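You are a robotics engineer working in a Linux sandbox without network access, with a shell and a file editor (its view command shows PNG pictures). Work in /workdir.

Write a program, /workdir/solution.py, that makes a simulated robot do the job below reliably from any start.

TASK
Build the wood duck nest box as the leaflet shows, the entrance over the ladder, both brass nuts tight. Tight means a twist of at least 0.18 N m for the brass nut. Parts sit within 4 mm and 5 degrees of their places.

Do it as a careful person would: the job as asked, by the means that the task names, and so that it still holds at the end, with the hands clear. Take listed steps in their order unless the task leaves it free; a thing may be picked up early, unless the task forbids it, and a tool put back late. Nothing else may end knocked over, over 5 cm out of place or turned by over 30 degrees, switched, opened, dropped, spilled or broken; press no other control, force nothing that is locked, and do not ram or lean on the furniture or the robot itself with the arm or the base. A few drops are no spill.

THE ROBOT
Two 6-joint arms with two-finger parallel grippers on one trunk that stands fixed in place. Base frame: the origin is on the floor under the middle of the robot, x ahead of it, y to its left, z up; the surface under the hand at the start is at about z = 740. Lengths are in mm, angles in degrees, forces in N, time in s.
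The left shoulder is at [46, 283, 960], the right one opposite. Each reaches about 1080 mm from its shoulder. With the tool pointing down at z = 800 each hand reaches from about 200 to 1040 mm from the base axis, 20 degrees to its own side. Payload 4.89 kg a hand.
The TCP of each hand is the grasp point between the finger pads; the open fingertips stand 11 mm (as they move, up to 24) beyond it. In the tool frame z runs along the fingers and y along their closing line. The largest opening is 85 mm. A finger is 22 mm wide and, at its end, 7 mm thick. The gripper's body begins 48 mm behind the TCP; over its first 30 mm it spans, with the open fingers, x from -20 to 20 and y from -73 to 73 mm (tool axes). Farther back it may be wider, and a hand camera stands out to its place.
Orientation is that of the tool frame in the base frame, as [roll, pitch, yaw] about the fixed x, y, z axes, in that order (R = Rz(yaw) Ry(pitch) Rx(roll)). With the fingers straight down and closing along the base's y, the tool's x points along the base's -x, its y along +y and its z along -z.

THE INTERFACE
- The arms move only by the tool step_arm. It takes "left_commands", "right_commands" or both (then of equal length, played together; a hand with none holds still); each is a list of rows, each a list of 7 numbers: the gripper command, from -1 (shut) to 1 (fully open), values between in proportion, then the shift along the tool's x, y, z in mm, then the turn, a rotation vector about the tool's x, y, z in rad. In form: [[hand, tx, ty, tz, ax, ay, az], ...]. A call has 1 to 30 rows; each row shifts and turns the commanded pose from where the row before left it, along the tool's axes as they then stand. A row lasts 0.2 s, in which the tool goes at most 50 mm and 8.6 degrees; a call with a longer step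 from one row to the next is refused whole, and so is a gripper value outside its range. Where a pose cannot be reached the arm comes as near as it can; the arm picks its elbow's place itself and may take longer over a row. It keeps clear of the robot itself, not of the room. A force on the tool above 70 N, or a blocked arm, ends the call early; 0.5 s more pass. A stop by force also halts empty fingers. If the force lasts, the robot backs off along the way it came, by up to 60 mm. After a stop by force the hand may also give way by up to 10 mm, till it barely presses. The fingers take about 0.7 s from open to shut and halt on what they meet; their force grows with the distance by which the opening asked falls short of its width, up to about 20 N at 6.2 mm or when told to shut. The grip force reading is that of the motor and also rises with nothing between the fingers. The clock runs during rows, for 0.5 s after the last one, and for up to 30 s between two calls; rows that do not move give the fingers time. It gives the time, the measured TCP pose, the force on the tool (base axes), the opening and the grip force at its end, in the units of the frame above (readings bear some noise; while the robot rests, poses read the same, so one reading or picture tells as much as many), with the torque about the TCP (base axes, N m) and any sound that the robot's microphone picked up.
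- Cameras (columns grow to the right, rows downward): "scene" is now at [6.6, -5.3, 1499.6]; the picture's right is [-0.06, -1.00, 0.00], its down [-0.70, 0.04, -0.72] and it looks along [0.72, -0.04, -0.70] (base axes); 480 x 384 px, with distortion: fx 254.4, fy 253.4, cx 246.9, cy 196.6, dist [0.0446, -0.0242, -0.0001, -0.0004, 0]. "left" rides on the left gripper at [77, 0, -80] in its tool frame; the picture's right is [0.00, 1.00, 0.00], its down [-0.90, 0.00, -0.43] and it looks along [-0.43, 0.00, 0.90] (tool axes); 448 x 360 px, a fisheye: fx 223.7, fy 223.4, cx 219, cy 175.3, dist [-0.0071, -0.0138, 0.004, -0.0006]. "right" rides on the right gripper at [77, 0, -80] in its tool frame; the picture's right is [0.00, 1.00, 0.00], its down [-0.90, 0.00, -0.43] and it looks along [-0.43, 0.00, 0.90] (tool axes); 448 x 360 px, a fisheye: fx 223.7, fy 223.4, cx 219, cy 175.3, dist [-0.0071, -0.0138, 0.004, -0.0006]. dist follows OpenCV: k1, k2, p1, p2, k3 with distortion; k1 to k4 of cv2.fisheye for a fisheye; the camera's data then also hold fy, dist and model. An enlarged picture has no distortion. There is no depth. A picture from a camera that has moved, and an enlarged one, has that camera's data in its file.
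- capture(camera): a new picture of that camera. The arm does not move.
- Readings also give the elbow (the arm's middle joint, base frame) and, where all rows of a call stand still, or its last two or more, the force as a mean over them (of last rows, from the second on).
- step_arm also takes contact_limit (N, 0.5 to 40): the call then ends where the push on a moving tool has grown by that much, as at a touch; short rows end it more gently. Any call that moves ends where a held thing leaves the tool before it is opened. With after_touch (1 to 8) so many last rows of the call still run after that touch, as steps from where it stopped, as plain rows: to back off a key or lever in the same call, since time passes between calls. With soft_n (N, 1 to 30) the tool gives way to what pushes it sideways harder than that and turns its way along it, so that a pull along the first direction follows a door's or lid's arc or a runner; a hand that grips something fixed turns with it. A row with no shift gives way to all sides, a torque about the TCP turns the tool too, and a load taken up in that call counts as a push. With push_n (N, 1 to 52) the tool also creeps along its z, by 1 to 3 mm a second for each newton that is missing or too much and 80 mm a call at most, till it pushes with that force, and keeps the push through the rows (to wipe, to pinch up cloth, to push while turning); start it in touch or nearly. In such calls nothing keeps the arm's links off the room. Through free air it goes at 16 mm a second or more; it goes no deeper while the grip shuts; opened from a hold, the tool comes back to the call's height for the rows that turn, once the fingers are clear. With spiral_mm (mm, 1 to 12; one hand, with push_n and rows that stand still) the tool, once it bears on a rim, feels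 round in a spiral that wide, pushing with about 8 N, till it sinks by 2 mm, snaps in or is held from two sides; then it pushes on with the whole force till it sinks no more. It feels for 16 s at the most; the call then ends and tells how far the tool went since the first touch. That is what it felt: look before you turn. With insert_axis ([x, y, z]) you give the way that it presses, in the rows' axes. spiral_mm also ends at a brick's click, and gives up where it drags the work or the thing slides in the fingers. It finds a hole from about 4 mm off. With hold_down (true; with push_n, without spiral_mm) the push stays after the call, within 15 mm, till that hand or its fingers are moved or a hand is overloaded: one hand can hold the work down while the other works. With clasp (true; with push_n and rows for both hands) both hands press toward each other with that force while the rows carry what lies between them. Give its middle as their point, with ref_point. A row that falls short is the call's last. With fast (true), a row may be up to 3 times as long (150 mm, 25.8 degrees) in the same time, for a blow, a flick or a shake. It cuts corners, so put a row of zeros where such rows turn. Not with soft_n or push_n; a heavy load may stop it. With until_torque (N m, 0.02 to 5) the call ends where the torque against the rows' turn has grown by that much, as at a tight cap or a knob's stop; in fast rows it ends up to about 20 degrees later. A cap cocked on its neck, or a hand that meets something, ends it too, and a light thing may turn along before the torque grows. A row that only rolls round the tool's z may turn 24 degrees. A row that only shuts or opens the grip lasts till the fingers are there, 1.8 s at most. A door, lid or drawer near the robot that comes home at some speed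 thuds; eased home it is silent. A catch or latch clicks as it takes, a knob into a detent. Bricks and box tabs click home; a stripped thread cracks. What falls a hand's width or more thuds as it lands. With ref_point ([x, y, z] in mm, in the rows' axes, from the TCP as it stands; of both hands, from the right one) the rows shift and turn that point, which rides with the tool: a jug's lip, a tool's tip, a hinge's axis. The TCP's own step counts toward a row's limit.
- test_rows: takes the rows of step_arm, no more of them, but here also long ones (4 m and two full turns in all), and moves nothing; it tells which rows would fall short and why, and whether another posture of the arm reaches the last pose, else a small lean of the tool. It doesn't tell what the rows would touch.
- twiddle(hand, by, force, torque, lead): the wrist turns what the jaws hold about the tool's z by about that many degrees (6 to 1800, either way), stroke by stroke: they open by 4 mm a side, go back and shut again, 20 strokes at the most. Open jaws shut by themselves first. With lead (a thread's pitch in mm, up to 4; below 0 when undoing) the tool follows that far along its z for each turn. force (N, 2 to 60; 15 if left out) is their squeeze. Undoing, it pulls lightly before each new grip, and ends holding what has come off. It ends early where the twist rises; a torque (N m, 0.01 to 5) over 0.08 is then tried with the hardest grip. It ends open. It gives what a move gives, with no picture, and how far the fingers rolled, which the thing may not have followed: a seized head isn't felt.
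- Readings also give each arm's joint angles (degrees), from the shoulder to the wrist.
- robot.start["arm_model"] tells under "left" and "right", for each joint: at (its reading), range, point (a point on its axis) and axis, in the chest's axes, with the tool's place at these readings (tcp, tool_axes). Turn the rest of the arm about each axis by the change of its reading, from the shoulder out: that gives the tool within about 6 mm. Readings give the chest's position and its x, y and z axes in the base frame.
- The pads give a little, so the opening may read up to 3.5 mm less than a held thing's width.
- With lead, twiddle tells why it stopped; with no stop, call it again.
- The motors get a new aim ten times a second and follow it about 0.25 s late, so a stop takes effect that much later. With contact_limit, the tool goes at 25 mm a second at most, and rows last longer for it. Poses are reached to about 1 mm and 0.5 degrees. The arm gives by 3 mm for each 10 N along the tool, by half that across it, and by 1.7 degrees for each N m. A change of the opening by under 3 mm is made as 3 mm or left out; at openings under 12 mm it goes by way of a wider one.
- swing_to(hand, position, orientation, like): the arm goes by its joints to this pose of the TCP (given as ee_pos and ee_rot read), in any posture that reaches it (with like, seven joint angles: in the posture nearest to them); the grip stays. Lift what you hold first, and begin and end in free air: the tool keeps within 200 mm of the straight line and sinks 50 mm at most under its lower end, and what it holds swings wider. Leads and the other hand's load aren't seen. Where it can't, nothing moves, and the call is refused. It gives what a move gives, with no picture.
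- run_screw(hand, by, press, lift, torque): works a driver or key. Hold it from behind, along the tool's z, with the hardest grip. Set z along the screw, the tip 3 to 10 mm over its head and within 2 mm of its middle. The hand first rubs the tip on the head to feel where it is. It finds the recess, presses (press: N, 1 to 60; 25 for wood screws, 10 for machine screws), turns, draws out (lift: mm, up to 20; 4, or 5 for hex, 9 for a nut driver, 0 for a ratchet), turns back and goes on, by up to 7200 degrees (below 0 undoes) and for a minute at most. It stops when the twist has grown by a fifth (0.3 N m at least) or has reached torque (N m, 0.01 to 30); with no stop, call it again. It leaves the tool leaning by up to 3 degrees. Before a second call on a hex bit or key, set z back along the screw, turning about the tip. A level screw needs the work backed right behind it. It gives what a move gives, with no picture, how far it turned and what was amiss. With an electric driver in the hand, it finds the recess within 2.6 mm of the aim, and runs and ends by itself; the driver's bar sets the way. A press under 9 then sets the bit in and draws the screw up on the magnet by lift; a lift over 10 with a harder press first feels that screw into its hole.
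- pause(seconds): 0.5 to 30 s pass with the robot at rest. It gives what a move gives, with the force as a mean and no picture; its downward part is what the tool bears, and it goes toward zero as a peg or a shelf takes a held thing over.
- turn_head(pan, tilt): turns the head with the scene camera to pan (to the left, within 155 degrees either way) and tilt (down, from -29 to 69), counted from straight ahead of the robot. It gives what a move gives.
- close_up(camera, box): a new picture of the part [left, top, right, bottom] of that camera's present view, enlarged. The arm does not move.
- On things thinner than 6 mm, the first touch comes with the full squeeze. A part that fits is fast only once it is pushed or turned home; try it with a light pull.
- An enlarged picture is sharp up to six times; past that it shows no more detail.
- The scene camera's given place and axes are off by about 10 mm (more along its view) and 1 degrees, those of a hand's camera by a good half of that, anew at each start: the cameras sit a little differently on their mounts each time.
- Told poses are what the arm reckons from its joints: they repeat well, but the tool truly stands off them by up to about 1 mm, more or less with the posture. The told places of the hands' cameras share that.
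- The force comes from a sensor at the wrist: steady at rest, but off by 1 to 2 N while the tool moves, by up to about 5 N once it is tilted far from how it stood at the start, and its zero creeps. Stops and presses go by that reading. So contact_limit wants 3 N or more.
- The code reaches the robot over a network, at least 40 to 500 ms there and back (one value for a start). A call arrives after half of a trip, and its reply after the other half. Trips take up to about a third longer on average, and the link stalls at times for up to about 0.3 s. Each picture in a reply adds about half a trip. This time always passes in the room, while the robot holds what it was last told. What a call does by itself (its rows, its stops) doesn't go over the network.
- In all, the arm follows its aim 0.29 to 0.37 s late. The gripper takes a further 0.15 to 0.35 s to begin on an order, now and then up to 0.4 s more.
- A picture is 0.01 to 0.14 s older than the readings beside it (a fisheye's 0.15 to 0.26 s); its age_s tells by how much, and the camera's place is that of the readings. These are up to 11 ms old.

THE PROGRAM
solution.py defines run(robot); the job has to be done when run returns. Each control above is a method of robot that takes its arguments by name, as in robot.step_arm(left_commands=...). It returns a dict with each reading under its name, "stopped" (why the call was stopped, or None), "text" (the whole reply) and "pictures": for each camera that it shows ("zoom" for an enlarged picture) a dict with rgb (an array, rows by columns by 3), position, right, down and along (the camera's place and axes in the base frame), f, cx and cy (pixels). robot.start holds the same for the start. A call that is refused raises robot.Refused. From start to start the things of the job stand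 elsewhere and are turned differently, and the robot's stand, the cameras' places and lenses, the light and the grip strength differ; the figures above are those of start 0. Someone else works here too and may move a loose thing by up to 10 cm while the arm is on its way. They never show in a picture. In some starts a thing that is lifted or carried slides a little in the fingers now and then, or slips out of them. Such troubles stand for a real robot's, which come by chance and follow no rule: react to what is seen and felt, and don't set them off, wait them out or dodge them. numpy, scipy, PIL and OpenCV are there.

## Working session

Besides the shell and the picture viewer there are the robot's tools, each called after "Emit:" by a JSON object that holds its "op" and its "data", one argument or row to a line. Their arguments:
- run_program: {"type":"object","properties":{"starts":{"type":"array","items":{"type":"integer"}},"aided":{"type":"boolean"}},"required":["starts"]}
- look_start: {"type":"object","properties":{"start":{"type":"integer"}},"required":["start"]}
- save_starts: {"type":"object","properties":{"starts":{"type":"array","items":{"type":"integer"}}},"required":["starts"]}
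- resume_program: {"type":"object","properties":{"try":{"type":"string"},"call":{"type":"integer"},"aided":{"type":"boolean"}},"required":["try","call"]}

Start 0 reads:
clock: 0.0
left_ee_pos: [655.8, 225.1, 1080.0]
left_ee_rot: [-180.0, 0.0, -180.0]
left_wrist_force: [0.0, 0.0, 0.0]
left_wrist_torque: [0.0, 0.0, 0.0]
left_finger_gap: 85.2
left_grasp_force: 0.1
left_joint angles: [5.8, 16.8, 0.0, 79.8, 96.6, 90.0, 5.8]
left_elbow: [180.9, 401.1, 1367.0]
right_ee_pos: [561.9, -432.9, 996.5]
right_ee_rot: [-180.0, 0.0, 180.0]
right_wrist_force: [0.0, 0.0, 0.0]
right_wrist_torque: [0.0, 0.0, 0.0]
right_finger_gap: 85.2
right_grasp_force: 0.0
right_joint angles: [-16.9, 2.7, 0.0, 109.1, 111.9, 90.0, -17.0]
right_elbow: [81.0, -418.9, 1385.1]
chest position: [-0.1, -0.0, 960.0]
chest axes: [[1.0, 0.0, 0.0], [0.0, 1.0, 0.0], [0.0, 0.0, 1.0]]
head pan, tilt: [-3.3, 44.2]
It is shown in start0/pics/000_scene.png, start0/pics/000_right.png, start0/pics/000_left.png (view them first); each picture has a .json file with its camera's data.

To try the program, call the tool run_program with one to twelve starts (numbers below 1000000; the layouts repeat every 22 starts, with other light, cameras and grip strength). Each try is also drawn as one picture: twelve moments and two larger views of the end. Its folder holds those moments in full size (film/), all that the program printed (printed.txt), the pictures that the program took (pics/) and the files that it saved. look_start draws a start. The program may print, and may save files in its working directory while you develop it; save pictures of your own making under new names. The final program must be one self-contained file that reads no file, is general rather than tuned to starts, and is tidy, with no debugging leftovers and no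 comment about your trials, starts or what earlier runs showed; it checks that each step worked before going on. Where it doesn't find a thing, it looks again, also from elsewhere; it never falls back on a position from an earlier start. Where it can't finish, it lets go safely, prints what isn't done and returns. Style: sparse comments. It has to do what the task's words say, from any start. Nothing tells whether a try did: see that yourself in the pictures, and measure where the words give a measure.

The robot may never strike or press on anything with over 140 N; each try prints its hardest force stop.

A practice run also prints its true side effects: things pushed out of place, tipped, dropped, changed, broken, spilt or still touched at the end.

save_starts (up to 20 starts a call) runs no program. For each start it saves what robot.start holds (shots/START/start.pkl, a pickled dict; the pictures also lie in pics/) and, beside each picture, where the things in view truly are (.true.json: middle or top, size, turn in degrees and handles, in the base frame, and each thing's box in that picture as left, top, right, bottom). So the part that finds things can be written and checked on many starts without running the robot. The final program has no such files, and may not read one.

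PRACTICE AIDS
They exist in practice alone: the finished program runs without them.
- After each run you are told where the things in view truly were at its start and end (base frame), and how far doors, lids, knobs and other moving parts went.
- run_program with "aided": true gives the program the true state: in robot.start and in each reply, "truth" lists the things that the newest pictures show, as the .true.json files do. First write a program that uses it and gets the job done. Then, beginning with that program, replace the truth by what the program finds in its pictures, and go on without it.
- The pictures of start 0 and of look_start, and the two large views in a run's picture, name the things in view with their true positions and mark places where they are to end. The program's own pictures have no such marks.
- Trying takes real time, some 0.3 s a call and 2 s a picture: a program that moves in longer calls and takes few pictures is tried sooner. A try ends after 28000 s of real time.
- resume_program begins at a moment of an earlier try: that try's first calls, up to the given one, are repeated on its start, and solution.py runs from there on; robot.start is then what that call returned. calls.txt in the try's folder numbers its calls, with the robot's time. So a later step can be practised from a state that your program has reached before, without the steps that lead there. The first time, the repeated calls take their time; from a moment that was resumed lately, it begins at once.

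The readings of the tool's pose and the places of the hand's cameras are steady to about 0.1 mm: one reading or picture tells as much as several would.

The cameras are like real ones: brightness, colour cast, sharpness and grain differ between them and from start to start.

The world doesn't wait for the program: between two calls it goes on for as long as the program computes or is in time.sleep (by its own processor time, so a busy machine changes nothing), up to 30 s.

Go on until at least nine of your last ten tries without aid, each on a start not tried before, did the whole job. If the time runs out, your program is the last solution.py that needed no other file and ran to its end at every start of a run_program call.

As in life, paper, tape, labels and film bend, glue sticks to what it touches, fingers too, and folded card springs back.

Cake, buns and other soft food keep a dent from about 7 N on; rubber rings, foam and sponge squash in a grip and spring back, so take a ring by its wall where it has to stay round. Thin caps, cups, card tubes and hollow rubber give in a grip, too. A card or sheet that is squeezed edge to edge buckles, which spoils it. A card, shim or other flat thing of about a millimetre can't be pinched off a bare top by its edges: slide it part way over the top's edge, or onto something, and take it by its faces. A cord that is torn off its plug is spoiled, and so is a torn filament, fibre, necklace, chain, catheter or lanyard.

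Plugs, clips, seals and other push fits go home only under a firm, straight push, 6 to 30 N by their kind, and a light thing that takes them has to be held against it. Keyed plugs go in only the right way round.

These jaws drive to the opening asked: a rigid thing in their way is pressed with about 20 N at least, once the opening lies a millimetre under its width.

```bash
cd /workdir; ls -laR . | head -50; for f in start0/pics/*.json; do echo $f; cat $f; echo; done; nproc; free -g; python3 --version
```

```text
.:
total 16
drwxr-xr-x  4 agent agent 4096 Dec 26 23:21 .
drwxr-xr-x 22 root  root  4096 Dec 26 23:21 ..
drwxr-xr-x  2 agent agent 4096 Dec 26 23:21 pics
drwxr-xr-x  3 agent agent 4096 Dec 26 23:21 start0

./pics:
total 8
drwxr-xr-x 2 agent agent 4096 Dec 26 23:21 .
drwxr-xr-x 4 agent agent 4096 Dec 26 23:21 ..

./start0:
total 12
drwxr-xr-x 3 agent agent 4096 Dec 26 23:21 .
drwxr-xr-x 4 agent agent 4096 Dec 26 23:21 ..
drwxr-xr-x 2 agent agent 4096 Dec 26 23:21 pics

./start0/pics:
total 764
drwxr-xr-x 2 agent agent   4096 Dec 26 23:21 .
drwxr-xr-x 3 agent agent   4096 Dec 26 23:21 ..
-rw-r--r-- 1 agent agent    271 Jan  1  1970 000_left.json
-rw-r--r-- 1 agent agent 244209 Jan  1  1970 000_left.png
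-rw-r--r-- 1 agent agent    272 Jan  1  1970 000_right.json
-rw-r--r-- 1 agent agent 238086 Jan  1  1970 000_right.png
-rw-r--r-- 1 agent agent    274 Jan  1  1970 000_scene.json
-rw-r--r-- 1 agent agent 272081 Jan  1  1970 000_scene.png
start0/pics/000_left.json
{"position": [579.5, 225.0, 1160.1], "right": [-0.0013, 1.0, -0.0001], "down": [0.9027, 0.0012, 0.4301], "along": [0.4301, 0.0004, -0.9027], "f": 223.7, "cx": 219.0, "cy": 175.3, "fy": 223.4, "dist": [-0.0071, -0.0138, 0.004, -0.0006], "model": "fisheye", "age_s": 0.183}
start0/pics/000_right.json
{"position": [484.4, -432.2, 1076.4], "right": [-0.0015, 1.0, -0.0001], "down": [0.9027, 0.0015, 0.4304], "along": [0.4304, 0.0006, -0.9027], "f": 223.7, "cx": 219.0, "cy": 175.3, "fy": 223.4, "dist": [-0.0071, -0.0138, 0.004, -0.0006], "model": "fisheye", "age_s": 0.239}
start0/pics/000_scene.json
{"position": [6.6, -5.3, 1499.6], "right": [-0.0569, -0.9984, 0.0], "down": [-0.6963, 0.0397, -0.7167], "along": [0.7155, -0.0408, -0.6974], "f": 254.4, "cx": 246.9, "cy": 196.6, "fy": 253.4, "dist": [0.0446, -0.0242, -0.0001, -0.0004, 0], "model": "radial", "age_s": 0.034}
2
               total        used        free      shared  buff/cache   available
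Mem:               3           0           3           0           0           3
Swap:              0           0           0
Python 3.13.15
```

View /workdir/start0/pics/000_scene.png

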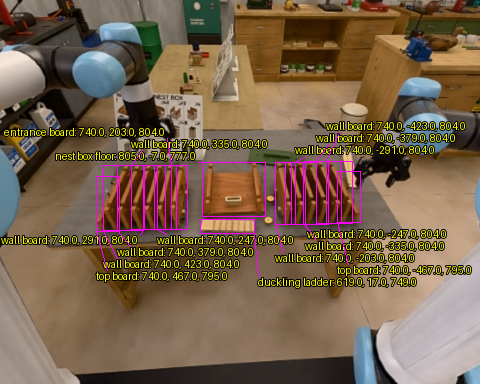

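View /workdir/start0/pics/000_right.png

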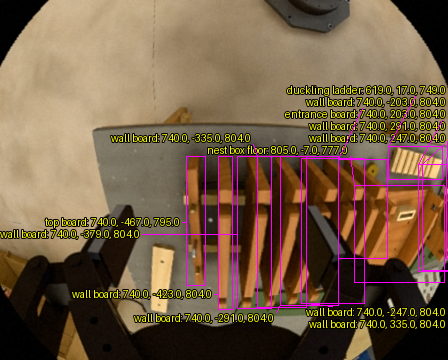

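View /workdir/start0/pics/000_left.png

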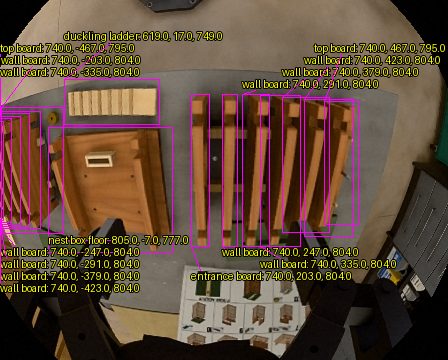

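Emit:
{"op": "save_starts", "data": {
  "starts": [0,1,2,3,4,5,6,7,8,9,10,11,12,13,14,15,16,17,18,19]
}}

```text
shots/0: start.pkl, pics/000_scene.true.json, pics/000_right.true.json, pics/000_left.true.json
shots/1: start.pkl, pics/000_scene.true.json, pics/000_right.true.json, pics/000_left.true.json
shots/2: start.pkl, pics/000_scene.true.json, pics/000_right.true.json, pics/000_left.true.json
shots/3: start.pkl, pics/000_scene.true.json, pics/000_right.true.json, pics/000_left.true.json
shots/4: start.pkl, pics/000_scene.true.json, pics/000_right.true.json, pics/000_left.true.json
shots/5: start.pkl, pics/000_scene.true.json, pics/000_right.true.json, pics/000_left.true.json
shots/6: start.pkl, pics/000_scene.true.json, pics/000_right.true.json, pics/000_left.true.json
shots/7: start.pkl, pics/000_scene.true.json, pics/000_right.true.json, pics/000_left.true.json
shots/8: start.pkl, pics/000_scene.true.json, pics/000_right.true.json, pics/000_left.true.json
shots/9: start.pkl, pics/000_scene.true.json, pics/000_right.true.json, pics/000_left.true.json
shots/10: start.pkl, pics/000_scene.true.json, pics/000_right.true.json, pics/000_left.true.json
shots/11: start.pkl, pics/000_scene.true.json, pics/000_right.true.json, pics/000_left.true.json
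shots/12: start.pkl, pics/000_scene.true.json, pics/000_right.true.json, pics/000_left.true.json
shots/13: start.pkl, pics/000_scene.true.json, pics/000_right.true.json, pics/000_left.true.json
shots/14: start.pkl, pics/000_scene.true.json, pics/000_right.true.json, pics/000_left.true.json
shots/15: start.pkl, pics/000_scene.true.json, pics/000_right.true.json, pics/000_left.true.json
shots/16: start.pkl, pics/000_scene.true.json, pics/000_right.true.json, pics/000_left.true.json
shots/17: start.pkl, pics/000_scene.true.json, pics/000_right.true.json, pics/000_left.true.json
shots/18: start.pkl, pics/000_scene.true.json, pics/000_right.true.json, pics/000_left.true.json
shots/19: start.pkl, pics/000_scene.true.json, pics/000_right.true.json, pics/000_left.true.json
```

Emit:
{"op": "look_start", "data": {
  "start": 0
}}

```text
clock: 0.0
left_ee_pos: [655.8, 225.1, 1080.0]
left_ee_rot: [-180.0, 0.0, -180.0]
left_wrist_force: [0.0, 0.0, 0.0]
left_wrist_torque: [0.0, 0.0, 0.0]
left_finger_gap: 85.2
left_grasp_force: 0.1
left_joint angles: [5.8, 16.8, 0.0, 79.8, 96.6, 90.0, 5.8]
left_elbow: [180.9, 401.1, 1367.0]
right_ee_pos: [561.9, -432.9, 996.5]
right_ee_rot: [-180.0, 0.0, 180.0]
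right_wrist_force: [0.0, 0.0, 0.0]
right_wrist_torque: [0.0, 0.0, 0.0]
right_finger_gap: 85.2
right_grasp_force: 0.0
right_joint angles: [-16.9, 2.7, 0.0, 109.1, 111.9, 90.0, -17.0]
right_elbow: [81.0, -418.9, 1385.1]
chest position: [-0.1, -0.0, 960.0]
chest axes: [[1.0, 0.0, 0.0], [0.0, 1.0, 0.0], [0.0, 0.0, 1.0]]
head pan, tilt: [-3.3, 44.2]
pictures: runs/002_start0/pics/000_scene.png, runs/002_start0/pics/000_right.png, runs/002_start0/pics/000_left.png
```

```bash
cd /workdir; ls -R shots/0 runs; python3 -c "
import json
d=json.load(open('shots/0/pics/000_scene.true.json'))
for t in (d if isinstance(d,list) else d.items()): print(t)
"; python3 -c "
import pickle
s=pickle.load(open('shots/0/start.pkl','rb'))
for k,v in s.items():
    if k=='pictures':
        for c,p in v.items(): print(c,{a:(b if a!='rgb' else b.shape) for a,b in p.items()})
    else: print(k,v)
"; pip list 2>/dev/null
```

```text
runs:
002_start0

runs/002_start0:
pics

runs/002_start0/pics:
000_left.json
000_left.png
000_right.json
000_right.png
000_scene.json
000_scene.png

shots/0:
pics
start.pkl

shots/0/pics:
000_left.json
000_left.png
000_left.true.json
000_right.json
000_right.png
000_right.true.json
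000_scene.json
000_scene.png
000_scene.true.json
('time_s', 0.0)
('things', [{'name': 'nest box floor', 'centre': [805.0, -7.0, 777.0], 'size': [250.0, 250.0, 74.0], 'yaw': -90.0, 'tilt': 0, 'foot_top_z': [740.0, 814.0], 'box': [202, 162, 265, 216]}, {'name': 'wall board', 'centre': [740.0, 247.0, 804.0], 'size': [250.0, 15.0, 110.0], 'yaw': 0.0, 'tilt': 0, 'foot_top_z': [749.0, 859.0], 'box': [157, 165, 176, 229]}, {'name': 'wall board', 'centre': [740.0, -247.0, 804.0], 'size': [250.0, 15.0, 110.0], 'yaw': 0.0, 'tilt': 0, 'foot_top_z': [749.0, 859.0], 'box': [285, 162, 303, 224]}, {'name': 'wall board', 'centre': [740.0, 291.0, 804.0], 'size': [250.0, 15.0, 110.0], 'yaw': 0.0, 'tilt': 0, 'foot_top_z': [749.0, 859.0], 'box': [144, 165, 165, 229]}, {'name': 'wall board', 'centre': [740.0, -291.0, 804.0], 'size': [250.0, 15.0, 110.0], 'yaw': 0.0, 'tilt': 0, 'foot_top_z': [749.0, 859.0], 'box': [295, 162, 316, 224]}, {'name': 'wall board', 'centre': [740.0, 335.0, 804.0], 'size': [250.0, 15.0, 110.0], 'yaw': 0.0, 'tilt': 0, 'foot_top_z': [749.0, 859.0], 'box': [131, 165, 154, 229]}, {'name': 'wall board', 'centre': [740.0, -335.0, 804.0], 'size': [250.0, 15.0, 110.0], 'yaw': 0.0, 'tilt': 0, 'foot_top_z': [749.0, 859.0], 'box': [305, 161, 328, 224]}, {'name': 'wall board', 'centre': [740.0, 379.0, 804.0], 'size': [250.0, 15.0, 110.0], 'yaw': 0.0, 'tilt': 0, 'foot_top_z': [749.0, 859.0], 'box': [117, 165, 143, 230]}, {'name': 'wall board', 'centre': [740.0, -379.0, 804.0], 'size': [250.0, 15.0, 110.0], 'yaw': 0.0, 'tilt': 0, 'foot_top_z': [749.0, 859.0], 'box': [316, 161, 341, 223]}, {'name': 'entrance board', 'centre': [740.0, 203.0, 804.0], 'size': [250.0, 15.0, 110.0], 'yaw': 0.0, 'tilt': 0, 'foot_top_z': [749.0, 859.0], 'box': [171, 165, 187, 229]}, {'name': 'wall board',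 'centre': [740.0, -203.0, 804.0], 'size': [250.0, 15.0, 110.0], 'yaw': 0.0, 'tilt': 0, 'foot_top_z': [749.0, 859.0], 'box': [275, 162, 291, 224]}, {'name': 'wall board', 'centre': [740.0, 423.0, 804.0], 'size': [250.0, 15.0, 110.0], 'yaw': 0.0, 'tilt': 0, 'foot_top_z': [749.0, 859.0], 'box': [103, 165, 131, 230]}, {'name': 'wall board', 'centre': [740.0, -423.0, 804.0], 'size': [250.0, 15.0, 110.0], 'yaw': 0.0, 'tilt': 0, 'foot_top_z': [749.0, 859.0], 'box': [326, 161, 352, 223]}, {'name': 'top board', 'centre': [740.0, 467.0, 795.0], 'size': [250.0, 15.0, 92.0], 'yaw': 0.0, 'tilt': 0, 'foot_top_z': [749.0, 841.0], 'box': [96, 176, 119, 231]}, {'name': 'top board', 'centre': [740.0, -467.0, 795.0], 'size': [250.0, 15.0, 92.0], 'yaw': 0.0, 'tilt': 0, 'foot_top_z': [749.0, 841.0], 'box': [337, 171, 360, 222]}, {'name': 'duckling ladder', 'centre': [619.0, 17.0, 749.0], 'size': [50.0, 18.0, 200.0], 'yaw': -5.0, 'tilt': 90, 'foot_top_z': [740.0, 758.0], 'box': [200, 219, 254, 233]}])
stopped None
text clock: 0.0
left_ee_pos: [655.8, 225.1, 1080.0]
left_ee_rot: [-180.0, 0.0, -180.0]
left_wrist_force: [0.0, 0.0, 0.0]
left_wrist_torque: [0.0, 0.0, 0.0]
left_finger_gap: 85.2
left_grasp_force: 0.1
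left_joint angles: [5.8, 16.8, 0.0, 79.8, 96.6, 90.0, 5.8]
left_elbow: [180.9, 401.1, 1367.0]
right_ee_pos: [561.9, -432.9, 996.5]
right_ee_rot: [-180.0, 0.0, 180.0]
right_wrist_force: [0.0, 0.0, 0.0]
right_wrist_torque: [0.0, 0.0, 0.0]
right_finger_gap: 85.2
right_grasp_force: 0.0
right_joint angles: [-16.9, 2.7, 0.0, 109.1, 111.9, 90.0, -17.0]
right_elbow: [81.0, -418.9, 1385.1]
chest position: [-0.1, -0.0, 960.0]
chest axes: [[1.0, 0.0, 0.0], [0.0, 1.0, 0.0], [0.0, 0.0, 1.0]]
head pan, tilt: [-3.3, 44.2]
clock 0.0
left_ee_pos [655.8, 225.1, 1080.0]
left_ee_rot [-180.0, 0.0, -180.0]
left_wrist_force [0.0, 0.0, 0.0]
left_wrist_torque [0.0, 0.0, 0.0]
left_finger_gap 85.2
left_grasp_force 0.1
left_joint angles [5.8, 16.8, 0.0, 79.8, 96.6, 90.0, 5.8]
left_elbow [180.9, 401.1, 1367.0]
right_ee_pos [561.9, -432.9, 996.5]
right_ee_rot [-180.0, 0.0, 180.0]
right_wrist_force [0.0, 0.0, 0.0]
right_wrist_torque [0.0, 0.0, 0.0]
right_finger_gap 85.2
right_grasp_force 0.0
right_joint angles [-16.9, 2.7, 0.0, 109.1, 111.9, 90.0, -17.0]
right_elbow [81.0, -418.9, 1385.1]
chest position [-0.1, -0.0, 960.0]
chest axes [[1.0, 0.0, 0.0], [0.0, 1.0, 0.0], [0.0, 0.0, 1.0]]
head pan, tilt [-3.3, 44.2]
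scene {'position': array([   6.6,   -5.3, 1499.6]), 'right': array([-0.0569, -0.9984,  0.    ]), 'down': array([-0.6963,  0.0397, -0.7167]), 'along': array([ 0.7155, -0.0408, -0.6974]), 'f': 254.4, 'cx': 246.9, 'cy': 196.6, 'fy': 253.4, 'dist': array([ 0.0446, -0.0242, -0.0001, -0.0004,  0.    ]), 'model': 'radial', 'age_s': 0.034, 'rgb': (384, 480, 3)}
right {'position': array([ 484.4, -432.2, 1076.4]), 'right': array([-1.5e-03,  1.0e+00, -1.0e-04]), 'down': array([0.9027, 0.0015, 0.4304]), 'along': array([ 4.304e-01,  6.000e-04, -9.027e-01]), 'f': 223.7, 'cx': 219.0, 'cy': 175.3, 'fy': 223.4, 'dist': array([-0.0071, -0.0138,  0.004 , -0.0006]), 'model': 'fisheye', 'age_s': 0.239, 'rgb': (360, 448, 3)}
left {'position': array([ 579.5,  225. , 1160.1]), 'right': array([-1.3e-03,  1.0e+00, -1.0e-04]), 'down': array([0.9027, 0.0012, 0.4301]), 'along': array([ 4.301e-01,  4.000e-04, -9.027e-01]), 'f': 223.7, 'cx': 219.0, 'cy': 175.3, 'fy': 223.4, 'dist': array([-0.0071, -0.0138,  0.004 , -0.0006]), 'model': 'fisheye', 'age_s': 0.183, 'rgb': (360, 448, 3)}
arm_model {'left': {'at': [5.76, 16.79, 0.0, 79.8, 96.6, 89.99, 5.76], 'range': [[-170.0, 170.0], [-95.0, 112.0], [0.0, 0.0], [2.0, 164.0], [-66.0, 273.0], [-170.0, 170.0], [-175.0, 175.0]], 'point': [[60.0, 420.0, 0.0], [46.1, 282.7, 0.0], [46.1, 282.7, 0.0], [181.5, 400.7, 406.9], [568.9, 361.6, 361.9], [556.2, 235.2, 361.9], [655.7, 225.2, 261.9]], 'axis': [[0.0, 0.0, -1.0], [0.1004, 0.9949, 0.0], [0.0, 0.0, 0.0], [0.1004, 0.9949, 0.0], [-0.1004, -0.9949, 0.0], [0.9949, -0.1004, 0.0001], [-0.0001, 0.0002, 1.0]], 'slides': [False, False, False, False, False, False, False], 'tcp': [655.7, 225.1, 119.9], 'tool_axes': [[-1.0, 0.0001, -0.0001], [0.0001, 1.0, -0.0002], [0.0001, -0.0002, -1.0]]}, 'right': {'at': [-16.94, 2.71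, 0.0, 109.14, 111.87, 90.0, -16.96], 'range': [[-170.0, 170.0], [-95.0, 112.0], [0.0, 0.0], [2.0, 164.0], [-66.0, 273.0], [-170.0, 170.0], [-175.0, 175.0]], 'point': [[60.0, -420.0, 0.0], [100.2, -288.0, 0.0], [100.2, -288.0, 0.0], [81.3, -419.2, 424.5], [429.3, -525.2, 278.6], [466.3, -403.7, 278.6], [562.0, -432.9, 178.6]], 'axis': [[0.0, 0.0, 1.0], [0.2914, 0.9566, 0.0], [0.0, 0.0, 0.0], [0.2914, 0.9566, 0.0], [-0.2914, -0.9566, 0.0], [-0.9566, 0.2914, -0.0003], [0.0003, 0.0, -1.0]], 'slides': [False, False, False, False, False, False, False], 'tcp': [562.0, -432.9, 36.6], 'tool_axes': [[-1.0, -0.0003, -0.0003], [-0.0003, 1.0, 0.0], [0.0003, 0.0, -1.0]]}}
```

```bash
cd /workdir; mkdir -p dev/v; cat > dev/mont.py <<'E'
import sys, cv2, numpy as np
def mont(files, out, cols=3, scale=1.0):
    ims=[cv2.imread(f) if isinstance(f,str) else f for f in files]
    ims=[cv2.resize(i,None,fx=scale,fy=scale,interpolation=cv2.INTER_CUBIC) if scale!=1 else i for i in ims]
    h=max(i.shape[0] for i in ims); w=max(i.shape[1] for i in ims)
    rows=(len(ims)+cols-1)//cols
    M=np.zeros((rows*h,cols*w,3),np.uint8)
    for k,i in enumerate(ims):
        M[k//cols*h:k//cols*h+i.shape[0],k%cols*w:k%cols*w+i.shape[1]]=i
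    cv2.imwrite(out,M)
if __name__=='__main__':
    mont(sys.argv[4:],sys.argv[1],int(sys.argv[2]),float(sys.argv[3]))
E
python3 dev/mont.py dev/v/a.png 4 1 shots/{0,1,2,3,4,5,6,7,8,9,10,11}/pics/000_scene.png
python3 - <<'E'
import json,pickle
for s in range(20):
    T={}
    for c in ['scene','left','right']:
        for t in json.load(open(f'/workdir/shots/{s}/pics/000_{c}.true.json'))['things']:
            T[(t['name'],tuple(t['centre']))]=t
    st=pickle.load(open(f'/workdir/shots/{s}/start.pkl','rb'))
    print(s, st['left_ee_pos'], st['right_ee_pos'], st['chest position'], st['head pan, tilt'])
    for (n,c),t in T.items():
        if n!='wall board': print('    ',n,c,t['size'],t['yaw'],t['tilt'])
E
```

```text
0 [655.8, 225.1, 1080.0] [561.9, -432.9, 996.5] [-0.1, -0.0, 960.0] [-3.3, 44.2]
     nest box floor (805.0, -7.0, 777.0) [250.0, 250.0, 74.0] -90.0 0
     entrance board (740.0, 203.0, 804.0) [250.0, 15.0, 110.0] 0.0 0
     top board (740.0, 467.0, 795.0) [250.0, 15.0, 92.0] 0.0 0
     top board (740.0, -467.0, 795.0) [250.0, 15.0, 92.0] 0.0 0
     duckling ladder (619.0, 17.0, 749.0) [50.0, 18.0, 200.0] -5.0 90
1 [642.9, 203.3, 1051.8] [653.0, -377.6, 1091.6] [0.2, -0.2, 960.1] [-2.6, 34.5]
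     nest box floor (902.0, 45.0, 777.0) [250.0, 250.0, 74.0] -88.0 0
     entrance board (740.0, 203.0, 804.0) [250.0, 15.0, 110.0] 0.0 0
     top board (740.0, 467.0, 795.0) [250.0, 15.0, 92.0] 0.0 0
     top board (740.0, -467.0, 795.0) [250.0, 15.0, 92.0] 0.0 0
     duckling ladder (670.0, -9.0, 749.0) [50.0, 18.0, 200.0] 1.0 90
2 [520.5, 207.8, 1081.5] [629.9, -234.3, 1032.9] [-0.1, -0.1, 960.0] [1.2, 38.3]
     nest box floor (836.0, 93.0, 777.0) [250.0, 250.0, 74.0] -87.0 0
     entrance board (740.0, 303.0, 804.0) [250.0, 15.0, 110.0] 0.0 0
     top board (740.0, 567.0, 795.0) [250.0, 15.0, 92.0] 0.0 0
     top board (740.0, -367.0, 795.0) [250.0, 15.0, 92.0] 0.0 0
     duckling ladder (630.0, 126.0, 749.0) [50.0, 18.0, 200.0] 6.0 90
3 [515.7, 219.2, 1097.9] [602.2, -387.5, 1044.2] [-0.0, 0.1, 960.0] [1.3, 45.6]
     nest box floor (843.0, 75.0, 777.0) [250.0, 250.0, 74.0] -90.0 0
     entrance board (740.0, 253.0, 804.0) [250.0, 15.0, 110.0] 0.0 0
     top board (740.0, 517.0, 795.0) [250.0, 15.0, 92.0] 0.0 0
     top board (740.0, -417.0, 795.0) [250.0, 15.0, 92.0] 0.0 0
     duckling ladder (652.0, 63.0, 749.0) [50.0, 18.0, 200.0] -6.0 90
4 [522.8, 291.3, 1062.6] [523.8, -198.5, 1054.0] [-0.0, 0.0, 959.9] [6.6, 36.7]
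     nest box floor (815.0, 150.0, 777.0) [250.0, 250.0, 74.0] -90.0 0
     entrance board (740.0, 353.0, 804.0) [250.0, 15.0, 110.0] 0.0 0
     top board (740.0, 617.0, 795.0) [250.0, 15.0, 92.0] 0.0 0
     top board (740.0, -317.0, 795.0) [250.0, 15.0, 92.0] 0.0 0
     duckling ladder (628.0, 186.0, 749.0) [50.0, 18.0, 200.0] -4.0 90
5 [676.7, 263.8, 1010.0] [620.3, -359.1, 1002.5] [-0.1, -0.0, 960.1] [0.8, 43.3]
     nest box floor (935.0, 71.0, 777.0) [250.0, 250.0, 74.0] -7.0 0
     entrance board (740.0, 253.0, 804.0) [250.0, 15.0, 110.0] 0.0 0
     top board (740.0, 517.0, 795.0) [250.0, 15.0, 92.0] 0.0 0
     top board (740.0, -417.0, 795.0) [250.0, 15.0, 92.0] 0.0 0
     duckling ladder (657.0, 63.0, 749.0) [50.0, 18.0, 200.0] 19.0 90
6 [546.4, 123.0, 991.2] [595.8, -392.9, 1013.4] [0.1, 0.0, 959.8] [-0.8, 45.7]
     nest box floor (813.0, 50.0, 777.0) [250.0, 250.0, 74.0] -92.0 0
     entrance board (740.0, 253.0, 804.0) [250.0, 15.0, 110.0] 0.0 0
     top board (740.0, 517.0, 795.0) [250.0, 15.0, 92.0] 0.0 0
     top board (740.0, -417.0, 795.0) [250.0, 15.0, 92.0] 0.0 0
     duckling ladder (622.0, 67.0, 749.0) [50.0, 18.0, 200.0] 5.0 90
7 [550.2, 107.9, 998.2] [627.9, -432.5, 1002.4] [0.1, 0.1, 960.1] [-3.1, 35.7]
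     nest box floor (884.0, -12.0, 777.0) [250.0, 250.0, 74.0] 77.0 0
     entrance board (740.0, 203.0, 804.0) [250.0, 15.0, 110.0] 0.0 0
     top board (740.0, 467.0, 795.0) [250.0, 15.0, 92.0] 0.0 0
     top board (740.0, -467.0, 795.0) [250.0, 15.0, 92.0] 0.0 0
     duckling ladder (646.0, -15.0, 749.0) [50.0, 18.0, 200.0] 13.0 90
8 [566.5, 213.1, 1014.2] [561.1, -361.2, 1013.3] [-0.1, -0.0, 960.0] [1.6, 44.2]
     nest box floor (821.0, 61.0, 777.0) [250.0, 250.0, 74.0] -91.0 0
     entrance board (740.0, 253.0, 804.0) [250.0, 15.0, 110.0] 0.0 0
     top board (740.0, 517.0, 795.0) [250.0, 15.0, 92.0] 0.0 0
     top board (740.0, -417.0, 795.0) [250.0, 15.0, 92.0] 0.0 0
     duckling ladder (630.0, 34.0, 749.0) [50.0, 18.0, 200.0] 2.0 90
9 [618.8, 263.8, 1026.8] [540.0, -351.5, 1092.9] [0.1, 0.0, 960.0] [0.8, 43.9]
     nest box floor (875.0, 23.0, 777.0) [250.0, 250.0, 74.0] -77.0 0
     entrance board (740.0, 253.0, 804.0) [250.0, 15.0, 110.0] 0.0 0
     top board (740.0, 517.0, 795.0) [250.0, 15.0, 92.0] 0.0 0
     top board (740.0, -417.0, 795.0) [250.0, 15.0, 92.0] 0.0 0
     duckling ladder (656.0, 44.0, 749.0) [50.0, 18.0, 200.0] 10.0 90
10 [611.9, 177.8, 1058.9] [529.9, -319.8, 1028.1] [0.1, -0.0, 960.0] [-4.0, 36.1]
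     nest box floor (801.0, -33.0, 777.0) [250.0, 250.0, 74.0] -90.0 0
     entrance board (740.0, 203.0, 804.0) [250.0, 15.0, 110.0] 0.0 0
     top board (740.0, 467.0, 795.0) [250.0, 15.0, 92.0] 0.0 0
     top board (740.0, -467.0, 795.0) [250.0, 15.0, 92.0] 0.0 0
     duckling ladder (623.0, -10.0, 749.0) [50.0, 18.0, 200.0] 5.0 90
11 [636.1, 188.5, 1033.5] [571.8, -292.9, 1036.5] [0.0, 0.0, 960.2] [-3.1, 34.8]
     nest box floor (815.0, 0.0, 777.0) [250.0, 250.0, 74.0] -90.0 0
     entrance board (740.0, 203.0, 804.0) [250.0, 15.0, 110.0] 0.0 0
     top board (740.0, 467.0, 795.0) [250.0, 15.0, 92.0] 0.0 0
     top board (740.0, -467.0, 795.0) [250.0, 15.0, 92.0] 0.0 0
     duckling ladder (632.0, -46.0, 749.0) [50.0, 18.0, 200.0] 6.0 90
12 [528.5, 188.6, 1031.1] [655.7, -367.1, 1076.8] [-0.0, -0.1, 959.9] [6.6, 44.2]
     nest box floor (875.0, 105.0, 777.0) [250.0, 250.0, 74.0] -107.0 0
     entrance board (740.0, 303.0, 804.0) [250.0, 15.0, 110.0] 0.0 0
     top board (740.0, 567.0, 795.0) [250.0, 15.0, 92.0] 0.0 0
     top board (740.0, -367.0, 795.0) [250.0, 15.0, 92.0] 0.0 0
     duckling ladder (636.0, 100.0, 749.0) [50.0, 18.0, 200.0] 0.0 90
13 [642.9, 230.7, 1040.6] [580.6, -276.6, 1096.9] [0.1, 0.1, 960.0] [-0.4, 44.6]
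     nest box floor (891.0, 46.0, 777.0) [250.0, 250.0, 74.0] -108.0 0
     entrance board (740.0, 253.0, 804.0) [250.0, 15.0, 110.0] 0.0 0
     top board (740.0, 517.0, 795.0) [250.0, 15.0, 92.0] 0.0 0
     top board (740.0, -417.0, 795.0) [250.0, 15.0, 92.0] 0.0 0
     duckling ladder (668.0, 40.0, 749.0) [50.0, 18.0, 200.0] -14.0 90
14 [544.2, 133.9, 1057.2] [501.3, -330.3, 1045.7] [-0.1, -0.0, 960.1] [-0.3, 34.3]
     nest box floor (991.0, -16.0, 777.0) [250.0, 250.0, 74.0] 169.0 0
     entrance board (740.0, 203.0, 804.0) [250.0, 15.0, 110.0] 0.0 0
     top board (740.0, 467.0, 795.0) [250.0, 15.0, 92.0] 0.0 0
     top board (740.0, -467.0, 795.0) [250.0, 15.0, 92.0] 0.0 0
     duckling ladder (700.0, 24.0, 749.0) [50.0, 18.0, 200.0] -10.0 90
15 [542.0, 142.9, 992.2] [656.5, -408.6, 1056.5] [-0.1, -0.1, 959.9] [-2.2, 40.5]
     nest box floor (916.0, 7.0, 777.0) [250.0, 250.0, 74.0] 13.0 0
     entrance board (740.0, 203.0, 804.0) [250.0, 15.0, 110.0] 0.0 0
     top board (740.0, 467.0, 795.0) [250.0, 15.0, 92.0] 0.0 0
     top board (740.0, -467.0, 795.0) [250.0, 15.0, 92.0] 0.0 0
     duckling ladder (702.0, -8.0, 749.0) [50.0, 18.0, 200.0] 1.0 90
16 [689.4, 256.2, 1037.9] [555.8, -259.9, 1029.9] [-0.1, 0.2, 960.1] [9.9, 44.9]
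     nest box floor (982.0, 118.0, 777.0) [250.0, 250.0, 74.0] -85.0 0
     entrance board (740.0, 353.0, 804.0) [250.0, 15.0, 110.0] 0.0 0
     top board (740.0, 617.0, 795.0) [250.0, 15.0, 92.0] 0.0 0
     top board (740.0, -317.0, 795.0) [250.0, 15.0, 92.0] 0.0 0
     duckling ladder (685.0, 222.0, 749.0) [50.0, 18.0, 200.0] -5.0 90
17 [627.6, 224.5, 1020.7] [607.1, -270.5, 1008.8] [-0.1, -0.0, 959.9] [-0.5, 44.4]
     nest box floor (861.0, 89.0, 777.0) [250.0, 250.0, 74.0] -178.0 0
     entrance board (740.0, 253.0, 804.0) [250.0, 15.0, 110.0] 0.0 0
     top board (740.0, 517.0, 795.0) [250.0, 15.0, 92.0] 0.0 0
     top board (740.0, -417.0, 795.0) [250.0, 15.0, 92.0] 0.0 0
     duckling ladder (662.0, 16.0, 749.0) [50.0, 18.0, 200.0] -1.0 90
18 [630.9, 173.4, 999.8] [508.8, -322.8, 1009.4] [0.0, 0.1, 960.0] [-5.8, 45.1]
     nest box floor (859.0, -59.0, 777.0) [250.0, 250.0, 74.0] 9.0 0
     entrance board (740.0, 153.0, 804.0) [250.0, 15.0, 110.0] 0.0 0
     top board (740.0, 417.0, 795.0) [250.0, 15.0, 92.0] 0.0 0
     top board (740.0, -517.0, 795.0) [250.0, 15.0, 92.0] 0.0 0
     duckling ladder (636.0, -41.0, 749.0) [50.0, 18.0, 200.0] 0.0 90
19 [550.3, 102.4, 1046.8] [544.5, -299.9, 1058.7] [0.0, -0.0, 960.0] [-0.5, 38.9]
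     nest box floor (856.0, 11.0, 777.0) [250.0, 250.0, 74.0] -95.0 0
     entrance board (740.0, 203.0, 804.0) [250.0, 15.0, 110.0] 0.0 0
     top board (740.0, 467.0, 795.0) [250.0, 15.0, 92.0] 0.0 0
     top board (740.0, -467.0, 795.0) [250.0, 15.0, 92.0] 0.0 0
     duckling ladder (665.0, 17.0, 749.0) [50.0, 18.0, 200.0] -9.0 90
```

View /workdir/dev/v/a.png

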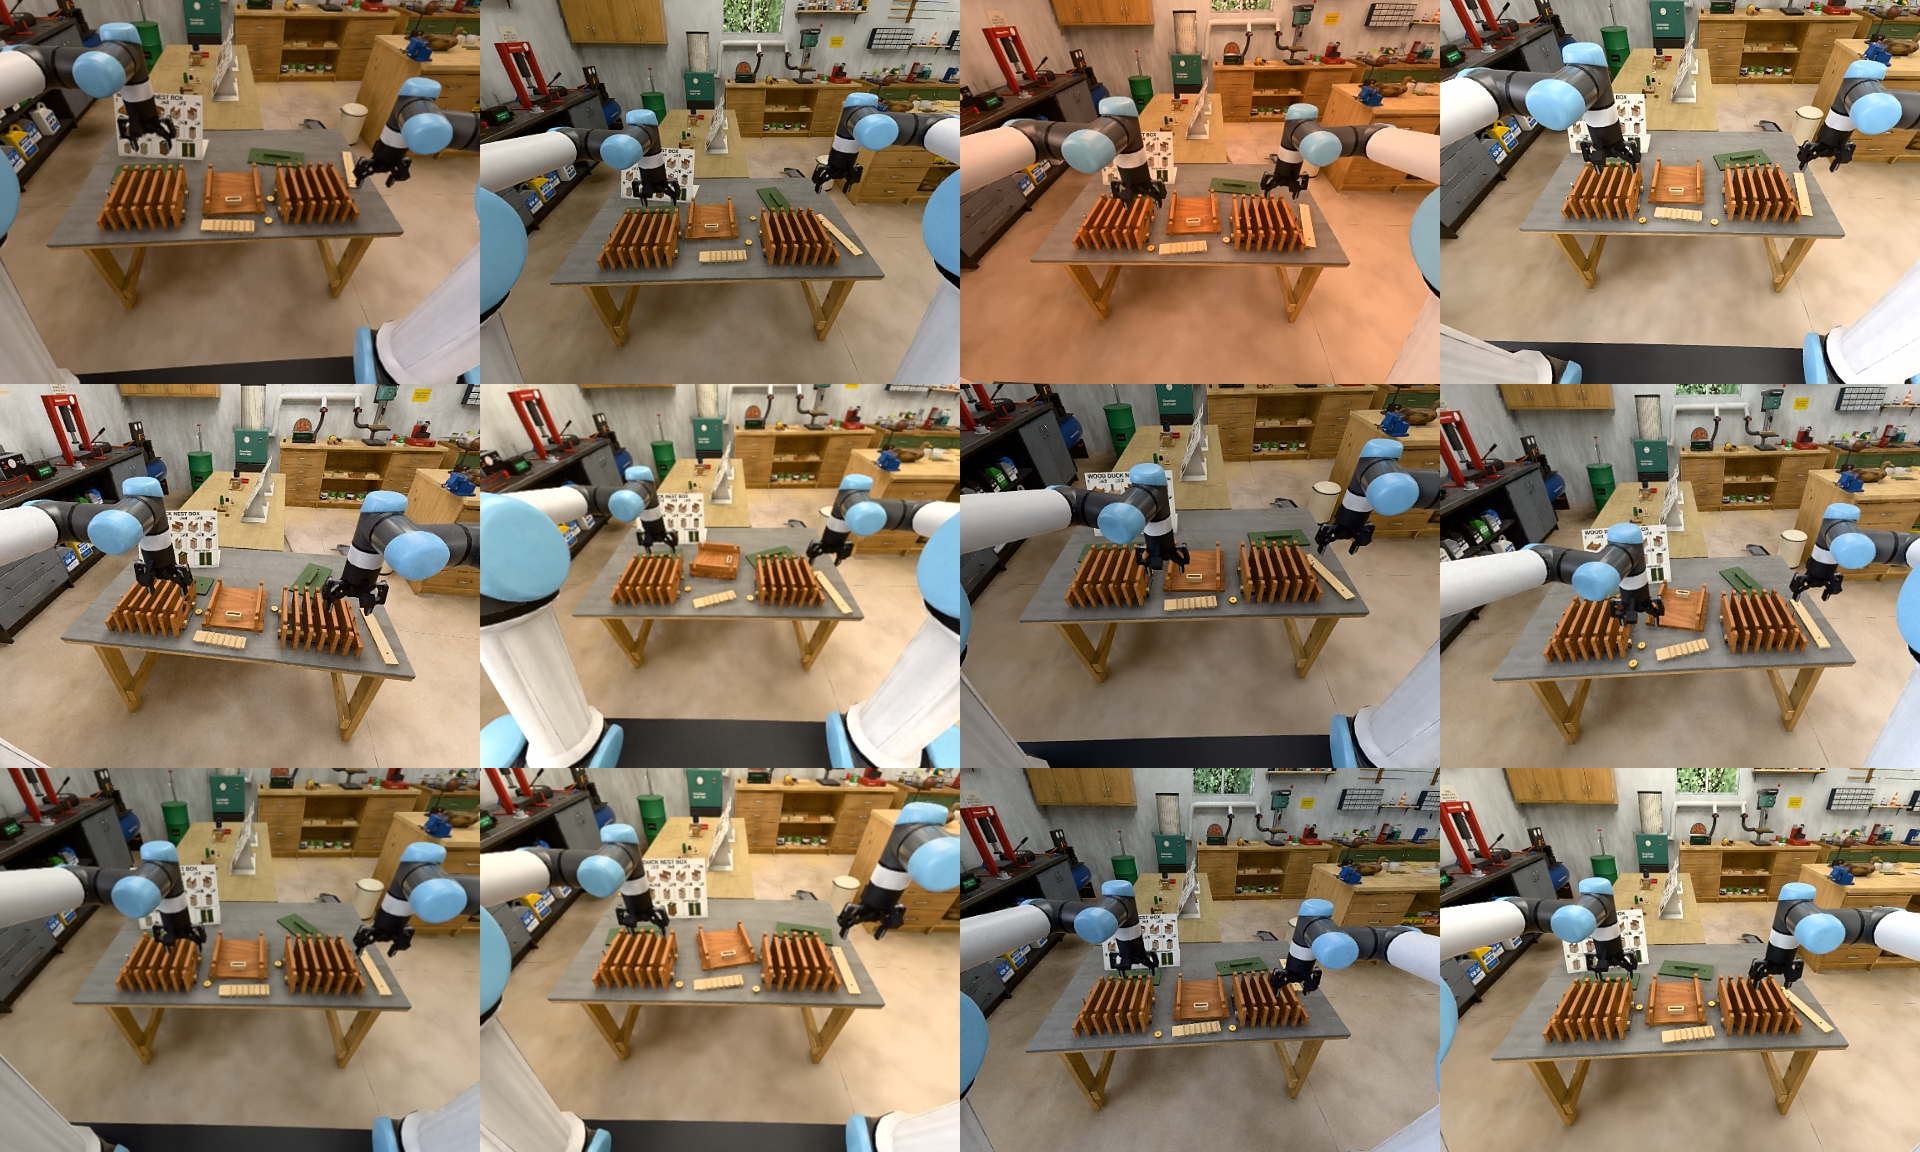

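```bash
cd /workdir; cat > solution.py <<'E'
import numpy as np
def run(robot):
    r = robot.swing_to(hand="left", position=[450, 620, 1150], orientation=[180, 0, 180])
    print(r["text"])
    r = robot.swing_to(hand="right", position=[450, -620, 1150], orientation=[180, 0, 180])
    r = robot.capture(camera="scene")
    print(r["text"]); print(r.keys())
    for box in ([110,85,210,165],[110,88,160,128],[158,88,208,128],[110,122,160,162],[158,122,208,162],[195,160,275,240],[90,150,200,240],[265,140,375,230]):
        r = robot.close_up(camera="scene", box=box)
        p = r["pictures"]["zoom"]
        print({k:(v if k!='rgb' else v.shape) for k,v in p.items()})
    print(r.get("truth"))
E
```

```text
(no output)
```

Emit:
{"op": "run_program", "data": {
  "starts": [0],
  "aided": true
}}

```text
start 0: the program ran to its end; ended at 9 s after 11 calls; force stops 0; side effects: none; picture: runs/003_start0/film.png
truly, at the start (base frame, mm): nest box floor middle [805.0, -7.0, 777.0], turned -90.0 degrees; wall board middle [740.0, 247.0, 804.0], turned 0.0 degrees; wall board middle [740.0, -247.0, 804.0], turned 0.0 degrees; wall board middle [740.0, 291.0, 804.0], turned 0.0 degrees; wall board middle [740.0, -291.0, 804.0], turned 0.0 degrees; wall board middle [740.0, 335.0, 804.0], turned 0.0 degrees; wall board middle [740.0, -335.0, 804.0], turned 0.0 degrees; wall board middle [740.0, 379.0, 804.0], turned 0.0 degrees; wall board middle [740.0, -379.0, 804.0], turned 0.0 degrees; entrance board middle [740.0, 203.0, 804.0], turned 0.0 degrees; wall board middle [740.0, -203.0, 804.0], turned 0.0 degrees; wall board middle [740.0, 423.0, 804.0], turned 0.0 degrees; wall board middle [740.0, -423.0, 804.0], turned 0.0 degrees; top board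 middle [740.0, 467.0, 795.0], turned 0.0 degrees; top board middle [740.0, -467.0, 795.0], turned 0.0 degrees; duckling ladder middle [619.0, 17.0, 749.0], turned -5.0 degrees
truly, at the end (base frame, mm): nest box floor middle [805.0, -7.0, 777.0], turned -90.0 degrees; wall board middle [740.0, 247.0, 804.0], turned 0.0 degrees; wall board middle [740.0, -247.0, 804.0], turned 0.0 degrees; wall board middle [740.0, 291.0, 804.0], turned 0.0 degrees; wall board middle [740.0, -291.0, 804.0], turned 0.0 degrees; wall board middle [740.0, 335.0, 804.0], turned 0.0 degrees; wall board middle [740.0, -335.0, 804.0], turned 0.0 degrees; wall board middle [740.0, 379.0, 804.0], turned 0.0 degrees; wall board middle [740.0, -379.0, 804.0], turned 0.0 degrees; entrance board middle [740.0, 203.0, 804.0], turned 0.0 degrees; wall board middle [740.0, -203.0, 804.0], turned 0.0 degrees; wall board middle [740.0, 423.0, 804.0], turned 0.0 degrees; wall board middle [740.0, -423.0, 804.0], turned 0.0 degrees; top board middle [740.0, 467.0, 795.0], turned 0.0 degrees; top board middle [740.0, -467.0, 795.0], turned 0.0 degrees; duckling ladder middle [619.0, 17.0, 749.0], turned -5.0 degrees
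ray([   6.6,   -5.3, 1499.6]), 'right': array([-0.0569, -0.9984,  0.    ]), 'down': array([-0.6963,  0.0397, -0.7167]), 'along': array([ 0.7155, -0.0408, -0.6974]), 'f': 1083.4, 'cx': -68.9, 'cy': 241.2, 'age_s': 0.048, 'rgb': (384, 480, 3)}
[{'name': 'nest box floor', 'centre': [805.0, -7.0, 777.0], 'size': [250.0, 250.0, 74.0], 'yaw': -90.0, 'tilt': 0, 'foot_top_z': [740.0, 814.0]}, {'name': 'wall board', 'centre': [740.0, 247.0, 804.0], 'size': [250.0, 15.0, 110.0], 'yaw': 0.0, 'tilt': 0, 'foot_top_z': [749.0, 859.0]}, {'name': 'wall board', 'centre': [740.0, -247.0, 804.0], 'size': [250.0, 15.0, 110.0], 'yaw': 0.0, 'tilt': 0, 'foot_top_z': [749.0, 859.0]}, {'name': 'wall board', 'centre': [740.0, 291.0, 804.0], 'size': [250.0, 15.0, 110.0], 'yaw': 0.0, 'tilt': 0, 'foot_top_z': [749.0, 859.0]}, {'name': 'wall board', 'centre': [740.0, -291.0, 804.0], 'size': [250.0, 15.0, 110.0], 'yaw': 0.0, 'tilt': 0, 'foot_top_z': [749.0, 859.0]}, {'name': 'wall board', 'centre': [740.0, 335.0, 804.0], 'size': [250.0, 15.0, 110.0], 'yaw': 0.0, 'tilt': 0, 'foot_top_z': [749.0, 859.0]}, {'name': 'wall board', 'centre': [740.0, -335.0, 804.0], 'size': [250.0, 15.0, 110.0], 'yaw': 0.0, 'tilt': 0, 'foot_top_z': [749.0, 859.0]}, {'name': 'wall board', 'centre': [740.0, 379.0, 804.0], 'size': [250.0, 15.0, 110.0], 'yaw': 0.0, 'tilt': 0, 'foot_top_z': [749.0, 859.0]}, {'name': 'wall board', 'centre': [740.0, -379.0, 804.0], 'size': [250.0, 15.0, 110.0], 'yaw': 0.0, 'tilt': 0, 'foot_top_z': [749.0, 859.0]}, {'name': 'entrance board', 'centre': [740.0, 203.0, 804.0], 'size': [250.0, 15.0, 110.0], 'yaw': 0.0, 'tilt': 0, 'foot_top_z': [749.0, 859.0]}, {'name': 'wall board', 'centre': [740.0, -203.0, 804.0], 'size': [250.0, 15.0, 110.0], 'yaw': 0.0, 'tilt': 0, 'foot_top_z': [749.0, 859.0]}, {'name':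 'wall board', 'centre': [740.0, 423.0, 804.0], 'size': [250.0, 15.0, 110.0], 'yaw': 0.0, 'tilt': 0, 'foot_top_z': [749.0, 859.0]}, {'name': 'wall board', 'centre': [740.0, -423.0, 804.0], 'size': [250.0, 15.0, 110.0], 'yaw': 0.0, 'tilt': 0, 'foot_top_z': [749.0, 859.0]}, {'name': 'top board', 'centre': [740.0, 467.0, 795.0], 'size': [250.0, 15.0, 92.0], 'yaw': 0.0, 'tilt': 0, 'foot_top_z': [749.0, 841.0]}, {'name': 'top board', 'centre': [740.0, -467.0, 795.0], 'size': [250.0, 15.0, 92.0], 'yaw': 0.0, 'tilt': 0, 'foot_top_z': [749.0, 841.0]}, {'name': 'duckling ladder', 'centre': [619.0, 17.0, 749.0], 'size': [50.0, 18.0, 200.0], 'yaw': -5.0, 'tilt': 90, 'foot_top_z': [740.0, 758.0]}]
```

```bash
cd /workdir; ls runs/003_start0 runs/003_start0/*/; cat runs/003_start0/calls.txt; head -c 3000 runs/003_start0/printed.txt; python3 dev/mont.py dev/v/a.png 3 1.3 runs/003_start0/pics/*zoom.png
```

```text
runs/003_start0:
calls.txt
film
film.png
pics
printed.txt
solution.py

runs/003_start0/film/:
00_0s.png
01_0s.png
02_0s.png
03_4s.png
04_4s.png
05_4s.png
06_4s.png
07_4s.png
08_4s.png
09_9s.png
10_9s.png
11_9s.png

runs/003_start0/pics/:
000_left.json
000_left.png
000_right.json
000_right.png
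000_scene.json
000_scene.png
003_scene.json
003_scene.png
004_zoom.json
004_zoom.png
005_zoom.json
005_zoom.png
006_zoom.json
006_zoom.png
007_zoom.json
007_zoom.png
008_zoom.json
008_zoom.png
009_zoom.json
009_zoom.png
010_zoom.json
010_zoom.png
011_zoom.json
011_zoom.png
1 2.0 s swing_to
2 3.9 s swing_to
3 4.2 s capture
4 4.7 s close_up
5 5.2 s close_up
6 5.7 s close_up
7 6.2 s close_up
8 6.7 s close_up
9 7.2 s close_up
10 7.8 s close_up
11 8.3 s close_up
clock: 2.0
left_ee_pos: [449.6, 620.1, 1150.2]
left_ee_rot: [-179.8, 0.2, 180.0]
left_wrist_force: [-0.4, 0.3, 0.2]
left_wrist_torque: [-0.05, -0.08, 0.01]
left_finger_gap: 85.2
left_grasp_force: 0.1
left_joint angles: [-45.1, -10.2, 0.0, 98.2, 88.0, 89.7, -45.1]
left_elbow: [12.0, 361.9, 1377.9]
right_ee_pos: [562.1, -432.4, 996.5]
right_ee_rot: [-180.0, 0.0, -179.9]
right_wrist_force: [0.0, -0.1, 0.0]
right_wrist_torque: [0.02, 0.0, 0.0]
right_finger_gap: 85.2
right_grasp_force: 0.1
right_joint angles: [-16.9, 2.7, 0.0, 109.1, 111.9, 90.0, -16.9]
right_elbow: [81.0, -418.9, 1385.1]
chest position: [-0.2, -0.0, 960.0]
chest axes: [[1.0, 0.0002, 0.0001], [-0.0002, 1.0, 0.0], [-0.0001, 0.0, 1.0]]
head pan, tilt: [-3.3, 44.2]
taken
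dict_keys(['stopped', 'text', 'taken', 'truth', 'pictures'])
{'position': array([   6.6,   -5.3, 1499.6]), 'right': array([-0.057 , -0.9984,  0.    ]), 'down': array([-0.6963,  0.0397, -0.7167]), 'along': array([ 0.7155, -0.0408, -0.6974]), 'f': 1225.7, 'cx': 653.8, 'cy': 535.1, 'age_s': 0.047, 'rgb': (384, 480, 3)}
{'position': array([   6.6,   -5.3, 1499.6]), 'right': array([-0.0569, -0.9984,  0.    ]), 'down': array([-0.6963,  0.0397, -0.7167]), 'along': array([ 0.7155, -0.0408, -0.6974]), 'f': 2448.8, 'cx': 1303.3, 'cy': 1037.8, 'age_s': 0.036, 'rgb': (384, 480, 3)}
{'position': array([   6.6,   -5.3, 1499.6]), 'right': array([-0.0569, -0.9984,  0.    ]), 'down': array([-0.6963,  0.0397, -0.7167]), 'along': array([ 0.7155, -0.0408, -0.6974]), 'f': 2453.8, 'cx': 851.4, 'cy': 1043.1, 'age_s': 0.022, 'rgb': (384, 480, 3)}
{'position': array([   6.6,   -5.3, 1499.6]), 'right': array([-0.0569, -0.9984,  0.    ]), 'down': array([-0.6963,  0.0397, -0.7167]), 'along': array([ 0.7155, -0.0408, -0.6974]), 'f': 2443.8, 'cx': 1303.6, 'cy': 713.7, 'age_s': 0.031, 'rgb': (384, 480, 3)}
{'position': array([   6.6,   -5.3, 1499.6]), 'right': array([-0.0569, -0.9984,  0.    ]), 'down': array([-0.6963,  0.0397, -0.7167]), 'along': array([ 0.7155, -0.0408, -0.6974]), 'f': 2438.8, 'cx': 848.8, 'cy': 714.6, 'age_s': 0.021, 'rgb': (384, 480, 3)}
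{'position': array([   6.6,   -5.3, 1499.6]), 'right': array([-0.0569, -0.9984,  0.    ]), 'down': array([-0.6963,  0.0397, -0.7167]), 'along': array([ 0.7155, -0.0408, -0.6974]), 'f': 1218.2, 'cx': 296.6, 'cy': 175.7, 'age_s': 0.02, 'rgb': (384, 480, 3)}
{'position': array([   6.6,   -5.3, 1499.6]), 'right': array([-0.0569, -0.9984,  0.    ]), 'down': array([-0.6963,  0.0397, -0.7167]), 'along': array([ 0.7155, -0.0408, -0.6974]), 'f': 1083.4, 'cx': 669.0, 'cy': 198.7, 'age_s': 0.039, 'rgb': (384, 480, 3)}
{'position': array([   6.6,   -5.3, 1499.6]), 'right': array([-0.0569, -0.9984,  0.    ]), 'down': array([-0.6963,  0.0397, -0.7167]), 'along': array([ 0.7155, -0.0408, -0.6974]), 'f': 1083.4, 'cx': -68.9, 'cy': 241.2, 'age_s': 0.048, 'rgb': (384, 480, 3)}
[{'name': 'nest box floor', 'centre': [805.0, -7.0, 777.0], 'size': [250.0, 250.0, 74.0], 'yaw': -90.0, 'tilt': 0, 'foot_top_z': [740.0, 814
```

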